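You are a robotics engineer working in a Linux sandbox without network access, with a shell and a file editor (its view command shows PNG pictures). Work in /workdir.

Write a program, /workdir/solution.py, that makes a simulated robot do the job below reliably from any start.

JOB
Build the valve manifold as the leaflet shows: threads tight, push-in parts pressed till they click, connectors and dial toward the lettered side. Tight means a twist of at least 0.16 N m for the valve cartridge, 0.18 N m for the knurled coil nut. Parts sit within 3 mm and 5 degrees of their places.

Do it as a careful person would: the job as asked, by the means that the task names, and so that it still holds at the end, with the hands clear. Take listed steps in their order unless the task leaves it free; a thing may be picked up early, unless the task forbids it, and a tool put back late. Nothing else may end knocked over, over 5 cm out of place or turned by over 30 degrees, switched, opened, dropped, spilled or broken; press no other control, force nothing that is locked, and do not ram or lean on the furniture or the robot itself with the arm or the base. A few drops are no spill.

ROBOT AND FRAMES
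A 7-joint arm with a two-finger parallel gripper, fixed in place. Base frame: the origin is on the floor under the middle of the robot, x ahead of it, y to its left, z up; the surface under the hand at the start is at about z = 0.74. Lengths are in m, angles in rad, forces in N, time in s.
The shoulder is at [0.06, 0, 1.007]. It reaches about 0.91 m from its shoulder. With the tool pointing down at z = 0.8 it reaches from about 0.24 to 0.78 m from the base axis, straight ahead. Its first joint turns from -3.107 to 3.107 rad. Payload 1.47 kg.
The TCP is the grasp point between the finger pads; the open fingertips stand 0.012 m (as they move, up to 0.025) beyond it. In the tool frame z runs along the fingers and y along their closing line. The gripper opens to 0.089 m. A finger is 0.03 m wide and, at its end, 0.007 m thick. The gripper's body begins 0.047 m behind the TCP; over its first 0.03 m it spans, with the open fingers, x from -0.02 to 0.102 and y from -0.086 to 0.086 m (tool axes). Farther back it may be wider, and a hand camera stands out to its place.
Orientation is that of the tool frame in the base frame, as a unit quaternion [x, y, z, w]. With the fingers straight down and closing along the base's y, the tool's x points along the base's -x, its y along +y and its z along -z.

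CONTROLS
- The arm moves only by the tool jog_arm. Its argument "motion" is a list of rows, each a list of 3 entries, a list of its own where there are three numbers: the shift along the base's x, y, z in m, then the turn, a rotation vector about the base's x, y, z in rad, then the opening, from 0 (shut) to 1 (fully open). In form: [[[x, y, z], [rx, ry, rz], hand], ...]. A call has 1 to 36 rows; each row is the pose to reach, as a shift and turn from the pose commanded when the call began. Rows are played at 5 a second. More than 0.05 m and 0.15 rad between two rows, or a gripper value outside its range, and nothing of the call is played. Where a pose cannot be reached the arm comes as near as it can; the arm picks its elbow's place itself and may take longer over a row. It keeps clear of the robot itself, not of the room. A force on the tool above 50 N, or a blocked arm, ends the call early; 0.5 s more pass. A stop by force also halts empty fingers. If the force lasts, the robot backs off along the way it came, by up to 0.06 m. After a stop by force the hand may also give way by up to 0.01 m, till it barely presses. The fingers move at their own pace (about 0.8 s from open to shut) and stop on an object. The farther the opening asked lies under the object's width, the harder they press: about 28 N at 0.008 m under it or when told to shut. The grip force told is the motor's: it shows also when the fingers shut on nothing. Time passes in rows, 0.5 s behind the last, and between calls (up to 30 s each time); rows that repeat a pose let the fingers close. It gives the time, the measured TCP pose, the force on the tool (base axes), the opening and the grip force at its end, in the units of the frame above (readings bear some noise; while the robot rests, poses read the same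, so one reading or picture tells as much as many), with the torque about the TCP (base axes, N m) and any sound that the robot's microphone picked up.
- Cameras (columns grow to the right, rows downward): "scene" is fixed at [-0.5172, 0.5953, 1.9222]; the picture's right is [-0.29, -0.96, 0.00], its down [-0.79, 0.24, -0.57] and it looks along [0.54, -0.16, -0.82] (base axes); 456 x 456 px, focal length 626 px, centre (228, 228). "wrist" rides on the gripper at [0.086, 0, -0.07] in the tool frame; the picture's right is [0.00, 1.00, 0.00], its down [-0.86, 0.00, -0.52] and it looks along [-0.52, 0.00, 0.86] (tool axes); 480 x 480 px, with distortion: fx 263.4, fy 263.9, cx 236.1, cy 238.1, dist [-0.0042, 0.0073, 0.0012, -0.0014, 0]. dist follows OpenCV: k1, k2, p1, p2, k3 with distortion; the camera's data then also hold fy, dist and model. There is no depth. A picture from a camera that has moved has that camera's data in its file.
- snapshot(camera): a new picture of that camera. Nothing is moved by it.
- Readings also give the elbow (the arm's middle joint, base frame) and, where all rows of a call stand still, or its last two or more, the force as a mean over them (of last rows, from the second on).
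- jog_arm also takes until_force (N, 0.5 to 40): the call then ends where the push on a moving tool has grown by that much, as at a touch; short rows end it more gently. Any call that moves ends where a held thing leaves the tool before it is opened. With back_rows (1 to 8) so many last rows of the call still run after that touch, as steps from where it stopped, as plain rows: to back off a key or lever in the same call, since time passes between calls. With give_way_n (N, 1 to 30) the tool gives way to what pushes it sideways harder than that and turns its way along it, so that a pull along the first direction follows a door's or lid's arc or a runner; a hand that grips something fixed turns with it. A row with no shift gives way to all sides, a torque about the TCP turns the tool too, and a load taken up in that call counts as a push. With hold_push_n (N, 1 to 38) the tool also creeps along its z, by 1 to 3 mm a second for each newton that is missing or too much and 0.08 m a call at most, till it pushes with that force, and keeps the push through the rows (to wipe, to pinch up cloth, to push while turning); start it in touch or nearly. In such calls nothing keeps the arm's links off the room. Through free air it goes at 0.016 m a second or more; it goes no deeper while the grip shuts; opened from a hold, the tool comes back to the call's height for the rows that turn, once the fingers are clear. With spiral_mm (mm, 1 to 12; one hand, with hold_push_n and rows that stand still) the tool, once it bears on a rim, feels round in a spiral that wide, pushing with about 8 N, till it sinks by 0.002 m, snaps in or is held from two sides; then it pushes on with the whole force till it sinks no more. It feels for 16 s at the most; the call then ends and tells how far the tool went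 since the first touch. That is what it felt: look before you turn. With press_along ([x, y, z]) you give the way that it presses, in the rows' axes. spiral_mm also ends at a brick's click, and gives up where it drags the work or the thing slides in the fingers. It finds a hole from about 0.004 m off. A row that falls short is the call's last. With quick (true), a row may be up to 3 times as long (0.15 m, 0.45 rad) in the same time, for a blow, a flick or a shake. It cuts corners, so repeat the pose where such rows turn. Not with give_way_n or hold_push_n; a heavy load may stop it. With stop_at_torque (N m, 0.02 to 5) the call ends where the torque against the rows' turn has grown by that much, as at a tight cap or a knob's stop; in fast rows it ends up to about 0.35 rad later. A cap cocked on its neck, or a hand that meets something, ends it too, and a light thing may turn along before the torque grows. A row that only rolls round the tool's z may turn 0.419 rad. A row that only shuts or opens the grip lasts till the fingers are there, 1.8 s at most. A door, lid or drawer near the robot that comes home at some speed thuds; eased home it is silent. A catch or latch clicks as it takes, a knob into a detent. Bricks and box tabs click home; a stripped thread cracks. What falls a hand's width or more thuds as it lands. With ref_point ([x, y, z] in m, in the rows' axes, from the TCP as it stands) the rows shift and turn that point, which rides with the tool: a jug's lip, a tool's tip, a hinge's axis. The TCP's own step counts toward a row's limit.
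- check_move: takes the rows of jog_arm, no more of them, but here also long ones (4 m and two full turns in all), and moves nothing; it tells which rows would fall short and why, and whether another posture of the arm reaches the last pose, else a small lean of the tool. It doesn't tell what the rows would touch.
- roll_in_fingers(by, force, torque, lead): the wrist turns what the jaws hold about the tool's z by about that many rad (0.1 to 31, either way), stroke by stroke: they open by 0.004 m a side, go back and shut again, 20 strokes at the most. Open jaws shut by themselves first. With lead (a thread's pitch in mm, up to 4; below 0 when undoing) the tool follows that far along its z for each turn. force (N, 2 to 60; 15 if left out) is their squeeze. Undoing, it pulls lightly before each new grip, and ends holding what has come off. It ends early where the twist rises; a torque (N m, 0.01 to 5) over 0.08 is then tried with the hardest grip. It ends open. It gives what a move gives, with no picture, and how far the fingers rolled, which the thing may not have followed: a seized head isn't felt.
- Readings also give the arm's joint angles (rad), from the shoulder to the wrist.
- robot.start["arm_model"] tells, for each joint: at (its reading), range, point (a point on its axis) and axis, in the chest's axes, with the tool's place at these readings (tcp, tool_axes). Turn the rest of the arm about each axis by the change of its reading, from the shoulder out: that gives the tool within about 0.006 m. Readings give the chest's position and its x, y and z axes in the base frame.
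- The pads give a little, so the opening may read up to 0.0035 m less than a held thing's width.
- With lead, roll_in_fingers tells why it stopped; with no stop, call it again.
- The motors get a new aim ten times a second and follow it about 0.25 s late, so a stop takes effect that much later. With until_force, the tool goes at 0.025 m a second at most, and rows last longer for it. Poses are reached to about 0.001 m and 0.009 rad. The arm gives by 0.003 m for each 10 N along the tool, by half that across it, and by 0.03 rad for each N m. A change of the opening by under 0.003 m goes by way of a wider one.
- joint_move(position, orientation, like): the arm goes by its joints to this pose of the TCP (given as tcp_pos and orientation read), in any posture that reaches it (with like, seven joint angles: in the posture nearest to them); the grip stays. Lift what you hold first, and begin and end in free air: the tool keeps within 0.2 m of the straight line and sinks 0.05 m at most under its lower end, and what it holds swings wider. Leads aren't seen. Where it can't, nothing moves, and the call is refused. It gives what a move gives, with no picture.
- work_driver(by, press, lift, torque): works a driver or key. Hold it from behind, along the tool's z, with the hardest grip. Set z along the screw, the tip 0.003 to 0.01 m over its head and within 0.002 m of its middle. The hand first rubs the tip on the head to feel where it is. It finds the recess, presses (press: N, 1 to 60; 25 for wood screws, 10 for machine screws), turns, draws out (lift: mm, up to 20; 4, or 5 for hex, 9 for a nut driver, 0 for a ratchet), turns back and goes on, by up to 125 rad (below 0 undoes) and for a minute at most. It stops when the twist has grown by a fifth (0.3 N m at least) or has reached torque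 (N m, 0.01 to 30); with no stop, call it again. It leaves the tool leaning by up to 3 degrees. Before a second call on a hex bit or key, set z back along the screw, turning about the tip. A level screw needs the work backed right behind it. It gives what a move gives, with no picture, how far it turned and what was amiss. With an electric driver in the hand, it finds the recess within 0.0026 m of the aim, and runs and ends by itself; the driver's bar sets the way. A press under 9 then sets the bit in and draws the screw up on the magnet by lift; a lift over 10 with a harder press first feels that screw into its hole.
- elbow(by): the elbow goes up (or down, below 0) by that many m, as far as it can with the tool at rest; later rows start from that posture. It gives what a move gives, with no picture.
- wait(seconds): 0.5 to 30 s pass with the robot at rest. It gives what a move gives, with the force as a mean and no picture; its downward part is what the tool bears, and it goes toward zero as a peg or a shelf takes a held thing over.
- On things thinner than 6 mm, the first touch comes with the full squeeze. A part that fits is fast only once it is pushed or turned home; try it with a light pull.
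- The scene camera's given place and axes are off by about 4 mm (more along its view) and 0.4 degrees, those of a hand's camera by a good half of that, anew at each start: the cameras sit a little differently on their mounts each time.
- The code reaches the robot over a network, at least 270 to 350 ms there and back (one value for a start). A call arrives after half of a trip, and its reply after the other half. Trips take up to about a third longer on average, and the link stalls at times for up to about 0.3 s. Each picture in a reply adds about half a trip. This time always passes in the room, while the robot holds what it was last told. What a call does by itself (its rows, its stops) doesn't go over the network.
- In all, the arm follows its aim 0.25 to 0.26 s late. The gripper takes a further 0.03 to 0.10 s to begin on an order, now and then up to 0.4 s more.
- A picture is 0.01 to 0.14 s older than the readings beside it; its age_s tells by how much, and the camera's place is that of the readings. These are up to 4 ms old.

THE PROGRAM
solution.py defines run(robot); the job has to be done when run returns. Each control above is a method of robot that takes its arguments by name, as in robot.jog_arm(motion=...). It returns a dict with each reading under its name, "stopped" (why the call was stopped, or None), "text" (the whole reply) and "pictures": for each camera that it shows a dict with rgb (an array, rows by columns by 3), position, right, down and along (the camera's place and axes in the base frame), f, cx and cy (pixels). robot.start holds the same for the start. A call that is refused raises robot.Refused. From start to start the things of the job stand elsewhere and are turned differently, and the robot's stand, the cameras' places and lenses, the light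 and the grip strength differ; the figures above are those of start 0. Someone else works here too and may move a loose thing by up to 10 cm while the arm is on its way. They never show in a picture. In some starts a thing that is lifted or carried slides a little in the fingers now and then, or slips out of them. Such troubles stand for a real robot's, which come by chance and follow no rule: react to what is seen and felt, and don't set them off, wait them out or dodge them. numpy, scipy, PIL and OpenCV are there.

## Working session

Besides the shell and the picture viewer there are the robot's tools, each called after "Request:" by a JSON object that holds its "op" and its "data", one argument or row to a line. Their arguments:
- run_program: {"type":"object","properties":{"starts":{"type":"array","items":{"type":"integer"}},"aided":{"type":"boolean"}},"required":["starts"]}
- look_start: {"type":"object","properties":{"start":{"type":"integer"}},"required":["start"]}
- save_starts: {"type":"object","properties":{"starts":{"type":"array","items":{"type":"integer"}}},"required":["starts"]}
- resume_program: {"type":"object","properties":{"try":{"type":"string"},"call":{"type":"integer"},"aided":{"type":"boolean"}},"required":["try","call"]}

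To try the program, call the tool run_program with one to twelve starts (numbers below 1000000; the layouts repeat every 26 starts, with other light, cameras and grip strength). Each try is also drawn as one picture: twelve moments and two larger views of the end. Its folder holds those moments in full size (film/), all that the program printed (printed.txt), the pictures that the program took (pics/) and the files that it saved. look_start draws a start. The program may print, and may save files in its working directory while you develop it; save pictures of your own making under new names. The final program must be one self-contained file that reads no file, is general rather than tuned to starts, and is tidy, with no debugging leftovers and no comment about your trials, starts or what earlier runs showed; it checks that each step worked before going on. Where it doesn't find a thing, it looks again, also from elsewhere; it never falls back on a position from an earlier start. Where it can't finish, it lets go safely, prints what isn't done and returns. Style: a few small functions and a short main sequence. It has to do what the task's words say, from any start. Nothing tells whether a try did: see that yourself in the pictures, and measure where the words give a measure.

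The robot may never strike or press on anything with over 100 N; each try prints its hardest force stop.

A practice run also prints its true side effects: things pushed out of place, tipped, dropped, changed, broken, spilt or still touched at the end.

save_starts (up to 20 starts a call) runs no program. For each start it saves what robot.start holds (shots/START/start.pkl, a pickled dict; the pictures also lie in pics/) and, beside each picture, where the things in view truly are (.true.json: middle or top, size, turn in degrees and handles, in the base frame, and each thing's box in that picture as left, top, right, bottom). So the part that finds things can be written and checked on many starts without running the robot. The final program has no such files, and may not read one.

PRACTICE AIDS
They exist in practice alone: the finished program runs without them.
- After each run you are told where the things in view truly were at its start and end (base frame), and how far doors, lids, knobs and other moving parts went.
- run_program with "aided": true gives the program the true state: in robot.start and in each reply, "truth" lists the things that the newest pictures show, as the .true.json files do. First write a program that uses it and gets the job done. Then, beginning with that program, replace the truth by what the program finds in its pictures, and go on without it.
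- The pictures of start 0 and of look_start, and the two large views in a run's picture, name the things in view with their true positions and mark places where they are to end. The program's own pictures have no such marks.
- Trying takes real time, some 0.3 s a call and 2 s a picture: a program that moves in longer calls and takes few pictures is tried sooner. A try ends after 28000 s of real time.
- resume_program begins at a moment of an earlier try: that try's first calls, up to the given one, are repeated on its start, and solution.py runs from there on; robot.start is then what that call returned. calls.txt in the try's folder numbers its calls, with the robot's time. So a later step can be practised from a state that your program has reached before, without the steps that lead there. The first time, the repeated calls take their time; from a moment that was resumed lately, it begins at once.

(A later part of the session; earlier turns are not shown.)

```bash
cd /workdir; ls; ls dev; wc -l dev/*.py; cat dev/mk.sh; cat dev/a_head.py dev/a_i_shapes.py
```

```text
dev
pics
runs
shots
solution.py
start0
tmp
a_head.py
a_i_shapes.py
b_arm.py
ba.py
base.py
c_view.py
core.py
d_sight.py
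data.py
e1.py
e2.py
e3.py
e4.py
e5.py
eh.py
f_plan.py
g_cell.py
h_job.py
log.py
mk.sh
rec.py
t1.py
t10.py
t11.py
t12.py
t13.py
t14.py
t15.py
t16.py
t17.py
t2.py
t3.py
t4.py
t5.py
t6.py
t7.py
t8.py
t9.py
    86 dev/a_head.py
   132 dev/a_i_shapes.py
   132 dev/b_arm.py
    64 dev/ba.py
    57 dev/base.py
   128 dev/c_view.py
  1147 dev/core.py
   224 dev/d_sight.py
    42 dev/data.py
    21 dev/e1.py
    26 dev/e2.py
    49 dev/e3.py
    22 dev/e4.py
    26 dev/e5.py
    45 dev/eh.py
   155 dev/f_plan.py
   103 dev/g_cell.py
   187 dev/h_job.py
    80 dev/log.py
    11 dev/rec.py
    33 dev/t1.py
    14 dev/t10.py
    18 dev/t11.py
    47 dev/t12.py
    15 dev/t13.py
     9 dev/t14.py
    10 dev/t15.py
    13 dev/t16.py
     9 dev/t17.py
    11 dev/t2.py
    18 dev/t3.py
    21 dev/t4.py
    18 dev/t5.py
    50 dev/t6.py
    19 dev/t7.py
    13 dev/t8.py
    24 dev/t9.py
  3079 total
#!/bin/bash
cd /workdir; cat dev/[a-d]_*.py dev/[f-z]_*.py > dev/core.py; cat dev/core.py dev/log.py "$@" > solution.py
import itertools
import re
from collections import namedtuple

import cv2
import numpy as np
from scipy.optimize import least_squares
from scipy.spatial import ConvexHull, cKDTree
from scipy.spatial.transform import Rotation

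UP = np.array([0.0, 0.0, 1.0])
BENCH = 0.74                    # height of the bench
DECK = BENCH + 0.042            # height of the block's top
SHOULDER = np.array([0.06, 0.0, 1.007])
FULL_OPEN = 0.0887
HIGH = 0.93                     # height of the TCP on its way from place to place

# The block's bores as x, y, radius. Its x runs along the lettered side, its y away from it.
BORES = np.array([[-92, 0, 6.5], [-46, 0, 6.5], [0, 0, 6.5], [46, 0, 8], [92, 0, 8],
                  [-78, 62, 9.8], [-2, 62, 9.8], [78, 62, 6]]) / 1000


class Trouble(Exception):
    """A step did not work out."""


# ---------------------------------------------------------------- geometry

def spin(vector):
    return cv2.Rodrigues(np.asarray(vector, float))[0]


def rotvec(matrix):
    return Rotation.from_matrix(matrix).as_rotvec()


def pose(position=(0, 0, 0), rotation=np.eye(3)):
    matrix = np.eye(4)
    matrix[:3, :3], matrix[:3, 3] = rotation, position
    return matrix


def flat_pose(x, y, z, yaw):
    return pose((x, y, z), spin(UP * yaw))


def moved(frame, shift):
    return pose(shift) @ frame


def apply(frame, points):
    return np.asarray(points) @ frame[:3, :3].T + frame[:3, 3]


def distance(a, b):
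    return np.linalg.norm(np.subtract(a, b), axis=-1)


def tool_pose(reply):
    return pose(reply["tcp_pos"], Rotation.from_quat(reply["orientation"]).as_matrix())


def wrap(angle):
    return (angle + np.pi) % (2 * np.pi) - np.pi


def heading(angle):
    return np.array([np.cos(angle), np.sin(angle), 0.0])


def yaw_of(frame):
    return np.arctan2(-frame[0, 1], frame[1, 1])


def bearing(point):
    return np.arctan2(point[1] - SHOULDER[1], point[0] - SHOULDER[0])


def reach_of(point):
    return distance(point[:2], SHOULDER[:2])


def hand_axes(yaw, lean=0.0):
    """Fingers down with the camera toward yaw; a positive lean raises the camera's side."""
    return spin(UP * yaw) @ spin([0, -lean, 0]) @ np.diag([1.0, -1.0, -1.0])


# ---------------------------------------------------------------- shapes

BLUE, RED, GREEN, BRASS, GAUZE, BLACK, GREY, STEEL, CREAM, BAND, ORANGE = range(11)    # BLUE is the bench's


def rod(radius, low, high, sides=16):
    """Corners of a rod along z, from measures in mm."""
    turns = np.arange(sides) * 2 * np.pi / sides
    return np.array([[radius * np.cos(t), radius * np.sin(t), z] for z in {low, high} for t in turns]) / 1000


def box(xs, ys, zs):
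    """Points on the edges of a box, from its limits in mm."""
    lines = [np.linspace(a, b, 2 + int(abs(b - a) // 40)) for a, b in (xs, ys, zs)]
    return np.array([p for p in itertools.product(*lines)
                     if sum(v in (line[0], line[-1]) for v, line in zip(p, lines)) >= 2]) / 1000


def dial(radius, back, front):
    """A round of the gauge's case, whose dial looks along x."""
    return rod(radius, back, front, 24)[:, [2, 0, 1]] + [0, 0, 0.044]


def skin(corners, gap=0.003):
    """Points all over the outside of a convex solid."""
    points = []
    for a, b, c in corners[ConvexHull(corners).simplices]:
        count = int(max(np.linalg.norm(b - a), np.linalg.norm(c - a), np.linalg.norm(c - b)) / gap) + 2
        i, j = np.triu_indices(count)
        points.append(a + np.outer(i, b - a) / (count - 1) + np.outer(count - 1 - j, c - a) / (count - 1))
    points = np.vstack(points)
    return points[np.unique(np.round(points / gap * 1.3), axis=0, return_index=True)[1]]


class Shape:
    """Convex solids as (colour, corners, marks...); a mark is a flat patch (colour, corners) on its solid.

    The origin is at the middle of the foot. The rests are the ways in which the thing can lie,
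    as (tilt, turn about its own axis) in degrees.
    """

    def __init__(self, *solids, rests=((0, 0),), gap=0.003):
        self.solids = solids
        self.corners = np.vstack([solid[1] for solid in solids])
        self.middles = np.array([solid[1].mean(0) for solid in solids])
        self.middle = (self.corners.min(0) + self.corners.max(0)) / 2
        self.radius = np.linalg.norm(self.corners - self.middle, axis=1).max()
        self.skin = np.vstack([skin(solid[1], gap) for solid in solids])
        self.rests = [spin([0, np.radians(tilt), 0]) @ spin(UP * np.radians(turn)) for tilt, turn in rests]


ANY_WAY = ((0, 0), (90, 0), (180, 0))
SHAPES = {
    "block": Shape((STEEL, box((-114, 114), (-20, 88), (-42, 0)),
                    *[(BLACK, rod(1000 * r, 0, 0) + [x, y, 0]) for x, y, r in BORES]), gap=0.004),
    "rack": Shape((GREY, box((-134, 134), (-60, 60), (0, 24)), (CREAM, box((-134, 134), (-60, 60), (24, 24)))),
                  gap=0.004),
    "leaflet": Shape((CREAM, np.vstack([box((-212, 212), (-2, 2), (0, 302)) @ spin([0.47, 0, 0]),
                                        box((-212, 212), (0, 180), (0, 1))])), gap=0.008),
    "strainer": Shape((GAUZE, rod(8, 0, 16)), (BRASS, rod(8.2, 16, 18), (GAUZE, rod(5.5, 18, 18))), rests=ANY_WAY),
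    "poppet": Shape((STEEL, rod(5.8, 0, 3)), (BLACK, rod(6.5, 3, 5.5)), (STEEL, rod(6.8, 5.5, 22)), rests=ANY_WAY),
    "cartridge": Shape((STEEL, rod(8.5, 0, 3.5)), (BLACK, rod(9, 3.5, 6)), (STEEL, rod(9, 6, 17)),
                       (BRASS, rod(15, 17, 29, 6)), (STEEL, rod(7, 29, 67)), (STEEL, rod(4, 67, 76)),
                       rests=((0, 0), (99, 90))),
    "bung": Shape((BRASS, rod(7, 0, 3)), (BLACK, rod(7.5, 3, 5.5)), (BRASS, rod(7.3, 5.5, 10)),
                  (BRASS, rod(10.4, 10, 24)), rests=ANY_WAY),
    "stopper": Shape((RED, rod(5.7, 0, 9)), (RED, rod(9.4, 9, 23)), rests=ANY_WAY),
    "coil": Shape((BLACK, rod(19, 0, 19, 24)), (BAND, rod(19, 19, 32, 24)), (BLACK, rod(18.7, 32, 40, 24)),
                  (BLACK, box((13, 48), (-13, 13), (0, 16))), (STEEL, box((30, 39), (-6.5, 6.5), (16, 26))),
                  rests=((0, 0), (180, 0), (90, 80), (90, -80))),
    "nut": Shape((GREEN, rod(14, 0, 15, 20), (BLACK, rod(4.5, 15, 15)), (BLACK, rod(4.5, 0, 0))),
                 rests=((0, 0), (90, 0))),
    "connector": Shape((GREY, box((-13, 13), (-13, 13), (0, 26)),
                        *[(ORANGE, box((x, x), (-11, 11), (16, 20))) for x in (-13, 13)]),
                       (BLACK, rod(7.3, 26, 35)), rests=((0, 0), (90, 0), (90, 90), (180, 0))),
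    "gauge": Shape((BRASS, rod(5, 0, 12)), (BRASS, rod(8, 12, 23, 6)),
                   (BLACK, dial(22, -10.5, 10.5), (CREAM, dial(19.5, 10.5, 10.5))),
                   rests=((0, 0), (90, 180), (90, 0), (67, 90), (67, -90))),
}


class Thing:
    def __init__(self, kind, frame):
        self.kind, self.shape, self.frame = kind, SHAPES[kind], frame
        self.middle = apply(frame, self.shape.middle)
        self.upright = frame[2, 2] > 0.98

    def skin(self):
        return apply(self.frame, self.shape.skin)

    def nudged(self, shift, turn=0.0):
        """The thing shifted, and turned about the upright through its middle."""
        rotation = spin(UP * turn)
        return Thing(self.kind, pose(self.middle + shift - rotation @ self.middle, rotation) @ self.frame)

    def hides(self, point, eye):
        skin = self.skin()
        nearest = skin[np.linalg.norm(skin - point, axis=1).argmin()]
        return self.kind == "leaflet" or (nearest - point) @ (eye - nearest) > 0


def resting(kind, rest, x, y, yaw, level=BENCH):
    """The thing lying in this way on a surface, with its middle over x, y."""
    shape, rotation = SHAPES[kind], spin(UP * yaw) @ rest
    middle = rotation @ shape.middle
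    return Thing(kind, pose((x - middle[0], y - middle[1], level - (shape.corners @ rotation[2]).min()), rotation))


def tip_reach(width):
    """How far the fingertips stand beyond the TCP at this opening."""
    return np.sqrt(0.055 ** 2 - (width / 2 - 0.009) ** 2) - 0.030


def hand_boxes(width, play=0.0):
    """Fingers, links, body, camera and wrist as boxes (low, high) in the tool frame; the fingers may open by play."""
    inner, outer, tip = width / 2, width / 2 + play, tip_reach(width)
    finger = np.array([[(-0.015, inner, -0.047), (0.015, outer + 0.008, tip)],
                       [(-0.015, inner, -0.047), (0.015, outer + 0.016, tip - 0.005)],
                       [(-0.019, inner, -0.047), (0.019, outer + 0.036, tip - 0.043)]])
    other = finger.copy()
    other[..., 1] = -finger[:, ::-1, 1]
    side = max(0.054, outer + 0.042)
    return np.vstack([finger, other, [[(-0.020, -side, -0.100), (0.030, side, -0.047)],
                                      [(-0.042, -0.054, -0.160), (0.042, 0.054, -0.077)],
                                      [(0.000, -0.030, -0.160), (0.104, 0.030, -0.044)],
                                      [(-0.060, -0.060, -0.310), (0.060, 0.060, -0.160)]]])


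def box_corners(boxes):
    return np.array([list(itertools.product(*np.transpose(limits))) for limits in boxes])
```

```bash
cd /workdir; cat dev/b_arm.py dev/c_view.py
```

```text
# ---------------------------------------------------------------- arm

class Arm:
    """Moves the tool by absolute poses and keeps the latest readings."""

    def __init__(self, robot):
        self.robot, self.model = robot, robot.start["arm_model"]
        self.chest = np.array(robot.start["chest position"])
        self.reply, self.aim = robot.start, tool_pose(robot.start)
        self.width = FULL_OPEN      # the opening asked for
        self.load = 0.0             # the width of what is held

    @property
    def tool(self):
        return tool_pose(self.reply)

    def chain(self, angles):
        """The tool's pose and the joints' points and axes at these joint angles."""
        frame, points, axes = pose(self.chest), [], []
        for point, axis, turn in zip(self.model["point"], self.model["axis"], angles - self.model["at"]):
            points.append(apply(frame, point))
            axes.append(frame[:3, :3] @ axis)
            rotation = spin(np.multiply(axis, turn))
            frame = frame @ pose(point - rotation @ point, rotation)
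        tool = frame @ pose(self.model["tcp"], np.transpose(self.model["tool_axes"]))
        return tool, np.array(points), np.array(axes)

    def posture(self, goal):
        """Joint angles for this pose with the elbow up, or None if it is not in easy reach."""
        wrist = apply(goal, (0, 0, -0.247))
        if not 0.17 < reach_of(wrist) < 0.78:
            return None
        toward = bearing(wrist)
        angles = np.array([toward, 0.4, 0, 1.8, 0, 0.9, wrap(toward - yaw_of(goal) + np.pi)])
        free = [0, 1, 3, 4, 5, 6]
        for _ in range(25):
            tool, points, axes = self.chain(angles)
            error = np.r_[goal[:3, 3] - tool[:3, 3], cv2.Rodrigues(goal[:3, :3] @ tool[:3, :3].T)[0].ravel()]
            if np.abs(error).max() < 1e-3:
                angles[6] = wrap(angles[6])
                low, high = np.transpose(self.model["range"])
                easy = np.all((angles > low + 0.15) & (angles < high - 0.15)) and 0.42 < angles[3] < 2.9
                return angles if easy and abs(angles[5]) > 0.2 else None
            jacobian = np.vstack([np.cross(axes, tool[:3, 3] - points).T, axes.T])[:, free]
            step = np.linalg.solve(jacobian.T @ jacobian + 1e-4 * np.eye(6), jacobian.T @ error)
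            angles[free] += step * min(1, 0.4 / np.abs(step).max())
        return None

    def note(self, reply, goal=None):
        """Takes in a move's reply; the goal is given where the move was to end there."""
        short = reply["stopped"] or any("out of reach" in key for key in reply)
        self.reply = reply
        self.aim = self.tool if short or goal is None else goal
        if self.load and (reply["opening"] < self.load - 0.004 or "left" in (reply["stopped"] or "")):
            self.load = 0.0
            raise Trouble("the part slipped out of the fingers")
        return reply

    def jog(self, goal=None, step=0.04, rest=0, **feel):
        """Goes straight to the goal in rows of this step, then rests for some rows."""
        goal = self.aim if goal is None else goal
        shift, turn = goal[:3, 3] - self.aim[:3, 3], rotvec(goal[:3, :3] @ self.aim[:3, :3].T)
        count = int(np.clip(np.ceil(max(np.linalg.norm(shift) / step, np.linalg.norm(turn) / 0.13)), 1, 36 - rest))
        shares = np.minimum(np.arange(1, count + rest + 1) / count, 1)
        rows = [[(shift * s).tolist(), (turn * s).tolist(), self.width / FULL_OPEN] for s in shares]
        reply = self.note(self.robot.jog_arm(motion=rows, **feel), None if "hold_push_n" in feel else goal)
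        if not feel and (reply["stopped"] or distance(self.tool[:3, 3], goal[:3, 3]) > 0.015):
            raise Trouble("a move fell short")
        return reply

    def grip(self, width):
        self.width, self.load = min(width, FULL_OPEN), 0.0
        return self.jog()["opening"]

    def rise(self, by, step=0.04):
        self.jog(moved(self.aim, UP * by), step)

    def settle_at(self, goal):
        """Goes to the goal and takes out what is left of the error."""
        self.jog(goal, 0.02, rest=2)
        error = goal[:3, 3] - self.tool[:3, 3]
        if np.linalg.norm(error) > 0.0007:
            self.jog(moved(self.aim, error), rest=1)

    def feel_to(self, goal, force=5.0):
        """Goes down to the goal or till it touches; tells how far above the goal it ended."""
        self.jog(goal, 0.004, until_force=force)
        return self.tool[2, 3] - goal[2, 3]

    def roll(self, by, torque):
        """Screws what is between the fingers on, and ends open; tells why it stopped, if it did."""
        self.load = 0.0
        reply = self.note(self.robot.roll_in_fingers(by=by, lead=np.sign(by) * 1.5, torque=torque))
        self.width = reply["opening"]
        return reply["stopped"] or ""

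    def picture(self, camera="wrist"):
        return self.robot.snapshot(camera=camera)["pictures"][camera]

    def swing(self, goal):
        """Goes to a high goal by the joints, which also brings the elbow back up; a long way is taken in stages."""
        start, end = np.array(self.reply["joint angles"]), self.posture(goal)
        if end is None:
            raise Trouble("a place is out of reach")
        count = int(np.abs((end - start)[[0, 4, 5]] / (0.9, 0.7, 0.7)).max()) + 1
        for angles in np.linspace(start, end, count + 1)[1:]:
            stage = goal if np.allclose(angles, end) else lifted(self.chain(angles)[0])
            quaternion = Rotation.from_matrix(stage[:3, :3]).as_quat()
            self.note(self.robot.joint_move(position=stage[:3, 3].tolist(), orientation=quaternion.tolist(),
                                            like=angles.tolist()), stage)

    def travel(self, goal):
        """Goes up, in toward the robot, round, out and down to the goal."""
        for stage in (lifted(self.aim), drawn_in(self.aim)):
            if distance(stage[:3, 3], self.aim[:3, 3]) > 0.004:
                self.jog(stage)
        self.swing(drawn_in(goal))
        for stage in (lifted(goal), goal):
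            if distance(stage[:3, 3], self.aim[:3, 3]) > 0.001:
                self.jog(stage, rest=int(stage is goal))


def lifted(tool):
    """The pose raised to where the hand and its load pass over everything on the bench."""
    return moved(tool, UP * max(0.0, HIGH + 0.04 * np.hypot(*tool[:2, 2]) - tool[2, 3]))


def drawn_in(tool):
    """The lifted pose, drawn in so far that the hand passes in front of the leaflet."""
    return moved(lifted(tool), -heading(bearing(tool[:3, 3])) * max(0.0, reach_of(tool[:3, 3]) - 0.6))


# ---------------------------------------------------------------- pictures

class View:
    """A picture freed of distortion, with its camera's place corrected by the mount's error."""

    def __init__(self, picture, mount=np.zeros(6)):
        self.lens = np.array([[picture["f"], 0, picture["cx"]],
                              [0, picture.get("fy", picture["f"]), picture["cy"]], [0, 0, 1]])
        height, width = picture["rgb"].shape[:2]
        maps = cv2.initUndistortRectifyMap(self.lens, np.array(picture.get("dist", np.zeros(5))), None,
                                           self.lens, (width, height), cv2.CV_32F)
        self.rgb = cv2.remap(picture["rgb"], *maps, cv2.INTER_CUBIC, borderMode=cv2.BORDER_REPLICATE).astype(np.float32)
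        axes = np.transpose([picture["right"], picture["down"], picture["along"]])
        self.told = pose(picture["position"], Rotation.from_matrix(axes).as_matrix())
        self.remount(mount)

    def remount(self, mount):
        self.frame = self.told @ pose(mount[:3], spin(mount[3:]))
        self.eye = self.frame[:3, 3]
        self.matrix = self.frame[:3, :3] @ self.lens.T

    def pixels(self, points):
        rays = (points - self.eye) @ self.matrix
        return rays[..., :2] / np.maximum(rays[..., 2:], 1e-3)

    def on_plane(self, pixels, height):
        pixels = np.asarray(pixels, float)
        rays = np.concatenate([pixels, np.ones_like(pixels[..., :1])], -1) @ np.linalg.inv(self.matrix)
        return self.eye + rays * (height - self.eye[2]) / rays[..., 2:]

    def sample(self, image, points):
        """The image's values at a two-dimensional array of points in space."""
        pixels = self.pixels(points).astype(np.float32)
        return cv2.remap(image, pixels[..., 0], pixels[..., 1], cv2.INTER_LINEAR)


def grid(frame, xs, ys):
    x, y = np.meshgrid(xs, ys)
    return apply(frame, np.dstack([x, y, 0 * x]))


# ---------------------------------------------------------------- the block

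def dark_spots(view):
    """Middles of the round dark spots of about a bore's size at the height of the block's top."""
    span = np.arange(-0.4, 0.4, 0.001)
    points = grid(pose(view.on_plane((240, 160), DECK)), span, span)
    grey = view.sample(view.rgb[..., 1], points)
    around = cv2.morphologyEx(grey, cv2.MORPH_CLOSE, np.ones((25, 25), np.uint8))
    _, _, stats, middles = cv2.connectedComponentsWithStats((grey < 0.75 * around).astype(np.uint8))
    return np.array([points[round(v), round(u), :2] for (_, _, w, h, area), (u, v) in zip(stats, middles)
                     if 8 <= min(w, h) and max(w, h) <= min(25, 1.4 * min(w, h)) and area > 0.5 * w * h])


def match_bores(spots):
    """The block's pose if its pattern of bores is among these spots."""
    best, found = 5.5, None
    spots, bores = spots.reshape(-1, 2) @ [1, 1j], BORES[:, :2] @ [1, 1j]
    for a, b in itertools.permutations(spots, 2):
        for i, j in ((0, 4), (5, 7), (1, 3)):
            turn = (b - a) / (bores[j] - bores[i])
            if abs(abs(turn) - 1) < 0.04:
                origin = a - turn * bores[i]
                misses = np.abs((origin + turn * bores)[:, None] - spots).min(1)
                score = np.clip(1.5 - misses / 0.004, 0, 1).sum()
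                if score > best:
                    best, found = score, flat_pose(origin.real, origin.imag, DECK, np.angle(turn))
    return found


def bore_rims(view, block, bores, reach):
    """For each bore in sight, the pixels at which the picture turns from dark to light around it."""
    turns = np.linspace(0, 2 * np.pi, 36, endpoint=False)
    spokes = np.c_[np.cos(turns), np.sin(turns), 0 * turns]
    rims = []
    for index in bores:
        x, y, radius = BORES[index]
        radii = radius + np.linspace(-reach, reach, 41)
        points = apply(block, [x, y, 0] + spokes[:, None] * radii[:, None])
        pixels = view.pixels(points)
        if pixels.min() > 2 and pixels[..., 0].max() < 477 and pixels[..., 1].max() < 275:
            rise = np.gradient(cv2.GaussianBlur(view.sample(view.rgb[..., 1], points), (9, 1), 2), axis=1)
            rims.append((view, index, pixels[np.arange(len(turns)), rise.argmax(1)]))
    return rims


def rim_misses(rims, block):
    """How far, in mm, the rims' pixels lie from the bores of a block at this pose."""
    misses = [np.linalg.norm(view.on_plane(pixels, DECK) - apply(block, [*BORES[index, :2], 0]), axis=1)
              - BORES[index, 2] for view, index, pixels in rims]
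    return 1000 * np.concatenate([miss - 0.8 * np.median(miss) for miss in misses])    # glare narrows a bore


def calibrate(views, block):
    """Finds the block's pose and the hand camera's mounting error from views from several sides."""
    def misses(values):
        for view in views:
            view.remount(values[3:])
        return np.r_[rim_misses(rims, flat_pose(*values[:2], DECK, values[2])), values[3:] * 100]

    values = np.r_[block[:2, 3], yaw_of(block), np.zeros(6)]
    seen = [match_bores(dark_spots(view)) for view in views]
    rims = [rim for view, at in zip(views, seen) if at is not None for rim in bore_rims(view, at, range(8), 0.003)]
    for _ in range(2):
        values = least_squares(misses, values, loss="soft_l1", f_scale=0.2, x_scale=1e-3).x
        error = np.median(np.abs(misses(values)))
        block = flat_pose(*values[:2], DECK, values[2])
        rims = [rim for view in views for rim in bore_rims(view, block, range(8), 0.0015)]
    return block, values[3:], error



def follow_edges(view, block):
    """The block's pose by the edges of its top, seen from above its middle, and the share of them that fit."""
    corners = np.array([(-114, -20, 0), (114, -20, 0), (114, 88, 0), (-114, 88, 0)]) / 1000
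    sides = np.roll(corners, -1, axis=0) - corners
    points = np.vstack([corners + share * sides for share in np.linspace(0.06, 0.94, 40)])
    normals = np.tile(np.cross(sides, UP) / np.linalg.norm(sides, axis=1)[:, None], (40, 1))
    effects = np.c_[normals[:, :2], np.cross(points, normals)[:, 2], np.ones(len(points))]     # of x, y, yaw, glare
    for reach in (0.008, 0.003, 0.002):
        offsets = np.linspace(-reach, reach, 61)
        red = view.sample(view.rgb[..., 0], apply(block, points[:, None] + normals[:, None] * offsets[:, None]))
        misses = offsets[np.gradient(cv2.GaussianBlur(red, (13, 1), 3), axis=1).argmin(1)]
        fit = least_squares(lambda values: effects @ values - misses, np.zeros(4), loss="cauchy", f_scale=reach / 8,
                            x_scale=1e-3, gtol=None)
        block = block @ flat_pose(*fit.x[:2], 0, fit.x[2])
    return block, (np.abs(fit.fun) < 0.0006).reshape(40, 4).mean(0).min()
```

```bash
cd /workdir; cat dev/d_sight.py
```

```text
# ---------------------------------------------------------------- finding things

# Each colour as a mixture of (share, three means, three spreads) of a pixel's
# log red/green, log blue/green and log green, taken relative to the bench around it.
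COLOURS = {
    BLUE: [(0.87, 0.00, 0.00, 0.00, 0.021, 0.015, 0.09), (0.10, -0.01, 0.00, -0.41, 0.034, 0.022, 0.20),
           (0.03, -0.02, 0.01, -0.85, 0.050, 0.035, 0.30)],
    RED: [(0.64, 1.18, -0.24, -0.50, 0.110, 0.040, 0.18), (0.36, 0.98, -0.15, -0.72, 0.210, 0.060, 0.40)],
    GREEN: [(0.70, -0.40, -0.59, 0.18, 0.130, 0.110, 0.12), (0.30, -0.63, -0.51, -0.65, 0.180, 0.130, 0.35)],
    BRASS: [(0.42, 0.30, -0.65, 0.01, 0.050, 0.150, 0.42), (0.39, 0.44, -1.10, 0.14, 0.040, 0.170, 0.35),
            (0.19, 0.13, -0.41, -0.41, 0.060, 0.140, 0.20)],
    GAUZE: [(0.58, 0.25, -0.43, -0.91, 0.090, 0.160, 0.30), (0.42, 0.59, -1.24, -1.33, 0.100, 0.340, 0.37)],
    BLACK: [(0.60, 0.19, -0.16, -0.65, 0.032, 0.025, 0.28), (0.40, 0.07, -0.07, -1.25, 0.090, 0.080, 0.43)],
    GREY: [(0.56, 0.19, -0.17, 0.18, 0.028, 0.021, 0.22), (0.26, 0.13, -0.13, -0.30, 0.035, 0.028, 0.25),
           (0.18, 0.04, -0.06, -0.70, 0.044, 0.033, 0.28)],
    STEEL: [(0.58, 0.19, -0.17, 0.30, 0.040, 0.030, 0.35), (0.24, 0.09, -0.10, -0.53, 0.057, 0.043, 0.46),
            (0.18, 0.00, -0.02, -0.41, 0.043, 0.028, 0.17)],
    CREAM: [(0.70, 0.24, -0.22, 0.69, 0.025, 0.018, 0.18), (0.30, 0.20, -0.19, 0.20, 0.040, 0.030, 0.35)],
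    BAND: [(0.74, -0.26, 0.36, -0.81, 0.100, 0.085, 0.39), (0.26, -0.03, 0.08, -1.03, 0.100, 0.100, 0.42)],
    ORANGE: [(0.59, 0.29, -0.27, -0.35, 0.047, 0.049, 0.34), (0.41, 0.43, -0.44, -0.28, 0.061, 0.120, 0.29)],
}
FURNITURE = ("block", "rack", "leaflet")
PARTS = tuple(kind for kind in SHAPES if kind not in FURNITURE)


def log_shades(rgb):
    """Log red/green, log blue/green and log green of each pixel."""
    red, green, blue = np.log(np.maximum(cv2.GaussianBlur(rgb, (0, 0), 0.5), 0) + 8).transpose(2, 0, 1)
    return np.dstack([red - green, blue - green, green])


def bench_pixels(shades):
    return (shades[..., 0] < -0.2) & (shades[..., 1] > 0.03) & (shades[..., 2] > 3.7)


def colour_shades(rgb):
    """The shades of each pixel, less those of the bench around it."""
    shades = log_shades(rgb)
    bench = bench_pixels(shades)
    if bench.mean() < 0.01:
        raise Trouble("the bench is not in sight")
    bench &= (np.abs(shades - np.median(shades[bench], 0)) < (0.09, 0.06, 0.6)).all(2)
    sums = cv2.resize(np.dstack([shades, bench]) * bench[..., None], (60, 60), interpolation=cv2.INTER_AREA)
    sums = cv2.GaussianBlur(sums, (0, 0), 3) + 0.01 * sums.mean((0, 1))
    return shades - cv2.resize(sums[..., :3] / sums[..., 3:], shades.shape[1::-1])


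def colour_evidence(shades):
    """How strongly each pixel speaks for each colour, from 0 to 100."""
    layers = []
    for mixture in map(np.float32, COLOURS.values()):
        density = sum(part[0] / part[4:].prod() * np.exp(np.square(shades - part[1:4]) @ (-0.5 / part[4:] ** 2))
                      for part in mixture)
        layers.append(np.minimum(20 * np.log1p(density), 100).astype(np.int8))
    return np.dstack(layers)


def draw(canvas, rays, label, corner=0, step=1):
    """Fills the outline of these rays, which are points times a view's matrix."""
    rays = rays[rays[:, 2] > 0.01]
    if len(rays):
        outline = ((rays[:, :2] / rays[:, 2:] - corner) * (16 / step)).astype(np.int32)
        cv2.fillConvexPoly(canvas, cv2.convexHull(outline), label, shift=4)


class Sight(View):
    """A view with the evidence for each colour, wherever the hand is not in the way."""

    def __init__(self, picture, reply, mount):
        super().__init__(picture, mount)
        self.shades = colour_shades(self.rgb)
        self.evidence = colour_evidence(self.shades)
        hand = np.zeros(self.rgb.shape[:2], np.uint8)
        for corners in apply(tool_pose(reply), box_corners(hand_boxes(reply["opening"])[:7])):
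            draw(hand, (corners - self.eye) @ self.matrix, 1)
        self.evidence[cv2.dilate(hand, np.ones((7, 7))) > 0] = 0

    def keep_to(self, outline):
        """Forgets all that is not seen against the bench with this outline."""
        inside = np.zeros(self.rgb.shape[:2], np.uint8)
        draw(inside, (outline - self.eye) @ self.matrix, 1)
        self.evidence[inside == 0] = 0


def bench_outline(sights):
    """Points along the edge of the bench, as far as it lies near the robot."""
    span = np.arange(-1.1, 1.1, 0.003)
    points = grid(pose(SHOULDER * [1, 1, 0] + UP * BENCH), span, span)
    blue = np.any([sight.sample(cv2.erode(sight.evidence[..., BLUE].astype(np.uint8), np.ones((3, 3))), points) > 90
                   for sight in sights], axis=0)
    _, labels, stats, _ = cv2.connectedComponentsWithStats(blue.astype(np.uint8))
    points = points[labels == 1 + stats[1:, cv2.CC_STAT_AREA].argmax()]
    corners = points[ConvexHull(points[:, :2]).vertices]
    return np.linspace(corners, np.roll(corners, -1, axis=0), 50, endpoint=False).transpose(1, 0, 2).reshape(-1, 3)


class Patch:
    """A cut-out of a sight around a point. It tells how well a thing would fit in there among the known others."""

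    def __init__(self, sight, others, point=None, radius=None):
        self.sight, size = sight, np.array(sight.rgb.shape[1::-1])
        self.corner, end, self.step = 0 * size, size, 1
        if point is not None:
            pixels = sight.pixels(box_corners([(point - radius, point + radius)])[0])
            self.corner, end = np.clip([pixels.min(0), pixels.max(0)], 0, size).astype(int)
            self.step = 1 + (end - self.corner).max() // 170
        evidence = sight.evidence[self.corner[1]:end[1]:self.step, self.corner[0]:end[0]:self.step].copy()
        self.seen = evidence.any(2)
        self.index = len(COLOURS) * np.arange(self.seen.size).reshape(self.seen.shape)
        known = np.full(self.seen.shape, -1, np.int8)
        for other in others if self.seen.any() else ():
            labels = self.render(other)
            if labels.any():
                known = np.where(labels, np.maximum(known, evidence.take(self.index + labels)), known)
                if point is not None and other.hides(point, sight.eye):
                    self.seen &= labels == 0
        self.covered = known >= 0
        self.gain = (evidence - np.where(self.covered, known, evidence[..., BLUE])[..., None]) * self.seen[..., None]
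        self.gain[..., BLUE] = 0

    def render(self, thing):
        """The thing's colour at each pixel."""
        canvas, shape, rotation = np.zeros(self.seen.shape, np.uint8), thing.shape, thing.frame[:3, :3]
        eye = (self.sight.eye - thing.frame[:3, 3]) @ rotation
        matrix = rotation.T @ self.sight.matrix
        for index in np.argsort(-np.square(shape.middles - eye).sum(1)):
            colour, corners, *marks = shape.solids[index]
            draw(canvas, (corners - eye) @ matrix, colour, self.corner, self.step)
            for colour, corners in marks:
                flat = np.ptp(corners, axis=0).argmin()
                if (eye - corners[0])[flat] * (corners[0] - shape.middles[index])[flat] > 0:
                    draw(canvas, (corners - eye) @ matrix, colour, self.corner, self.step)
        return canvas


def patches_at(sights, others, point, radius):
    return [patch for patch in (Patch(sight, others, point, radius) for sight in sights) if patch.seen.any()]


def score(thing, patches):
    return sum(patch.gain.take(patch.index + patch.render(thing)).sum() * patch.step ** 2 for patch in patches)


def quality(thing, patches):
    """The mean gain over the thing's pixels: above 30 or so where it is there, below 0 where it is not."""
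    area = sum(np.count_nonzero(patch.render(thing) * patch.seen) * patch.step ** 2 for patch in patches)
    return score(thing, patches) / max(area, 40)


def settle(thing, patches, step, last_step):
    """Shifts and turns the thing to where the patches show it best; gives its score too."""
    best = score(thing, patches)
    while step >= last_step:
        before = best
        for move in np.vstack([np.eye(3), -np.eye(3)]) @ spin(-UP * yaw_of(thing.frame)) * step:
            trial = thing.nudged(move * [1, 1, 0], 1.5 * move[2] / thing.shape.radius)
            if (value := score(trial, patches)) > best:
                best, thing = value, trial
        step /= 1 if best > before else 2
    return best, thing


def refit(thing, sights, others, step=0.002):
    """The thing where these sights show it best, or None if they do not show it about there."""
    patches = patches_at(sights, others, thing.middle, thing.shape.radius + 2 * step)
    thing = settle(thing, patches, step, 0.0002)[1]
    return thing if quality(thing, patches) > 22 else None


def identify(sight, pixel, sights, others, kinds, level):
    """The thing of one of these kinds that best explains what is seen around this pixel, if any does."""
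    def first(pairs, count):
        return sorted(pairs, key=lambda pair: -pair[0])[:count]

    point, radius = sight.on_plane(pixel, level + 0.015), 1.3 * max(SHAPES[kind].radius for kind in kinds) + 0.005
    patches, guesses = patches_at([sight], others, point, radius), []
    for kind in kinds:
        for rest in SHAPES[kind].rests:
            place = sight.on_plane(pixel, min(resting(kind, rest, 0, 0, 0, level).middle[2], level + 0.025))
            thing = resting(kind, rest, *place[:2], 0, level)
            turned = [thing.nudged(0, yaw) for yaw in np.arange(12) * np.pi / 6]
            guesses += first([(score(thing, patches), thing) for thing in turned], 2)
    guesses = [settle(thing, patches, thing.shape.radius / 5, thing.shape.radius / 11)
               for _, thing in first(guesses, 30)]
    patches = patches_at(sights, others, point, radius)
    guesses = [settle(thing, patches, thing.shape.radius / 8, 0.001)
               for _, thing in first([(score(thing, patches), thing) for _, thing in guesses], 8)]
    _, thing = max(guesses, key=lambda guess: guess[0] * (1 if guess[1].upright else 0.95))
    return refit(thing, sights, others, thing.shape.radius / 12)


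def blobs(sight, known, least, support):
    """The spots of some least area on the support that no known thing accounts for, as (pixels, middle pixel)."""
    patch, taken = Patch(sight, known), Patch(sight, [thing for thing in known if thing is not support]).covered
    if support:
        taken |= patch.render(support) == 0
    pitch = (sight.eye[2] - BENCH) / sight.lens[0, 0]
    strange = (patch.gain > 35).any(2) & (cv2.dilate(taken.astype(np.uint8), np.ones((5, 5))) == 0)
    strange = cv2.morphologyEx(strange.astype(np.uint8), cv2.MORPH_CLOSE, np.ones((3, 3)))
    strange = cv2.morphologyEx(strange, cv2.MORPH_OPEN, np.ones((1 + round(0.004 / pitch),) * 2))
    _, _, stats, middles = cv2.connectedComponentsWithStats(strange)
    return [(area, pixel) for area, pixel in zip(stats[1:, cv2.CC_STAT_AREA], middles[1:]) if area * pitch ** 2 > least]


def discover(sights, known, kinds, around, within, least=6e-5, support=None):
    """The things of these kinds that account for the blobs near a place, on the bench or on a support."""
    found, tried, level = [], [], support.skin()[:, 2].max() if support else BENCH
    for _ in range(3):
        spots = [(*blob, sight) for sight in sights for blob in blobs(sight, known + found, least, support)]
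        count = len(found)
        for _, pixel, sight in sorted(spots, key=lambda spot: -spot[0]):
            point = sight.on_plane(pixel, level + 0.015)
            taken = any(distance(sight.pixels(thing.skin()), pixel).min() < 6 for thing in found[count:])
            if distance(point[:2], around[:2]) < within and not taken and all(distance(point, p) > 0.008 for p in tried):
                tried.append(point)
                found += filter(None, [identify(sight, pixel, sights, known + found, kinds, level)])
        if len(found) == count:
            break
    for _ in range(len(found)):
        thing = found.pop(0)
        found += filter(None, [refit(thing, sights, known + found)])
    return found
```

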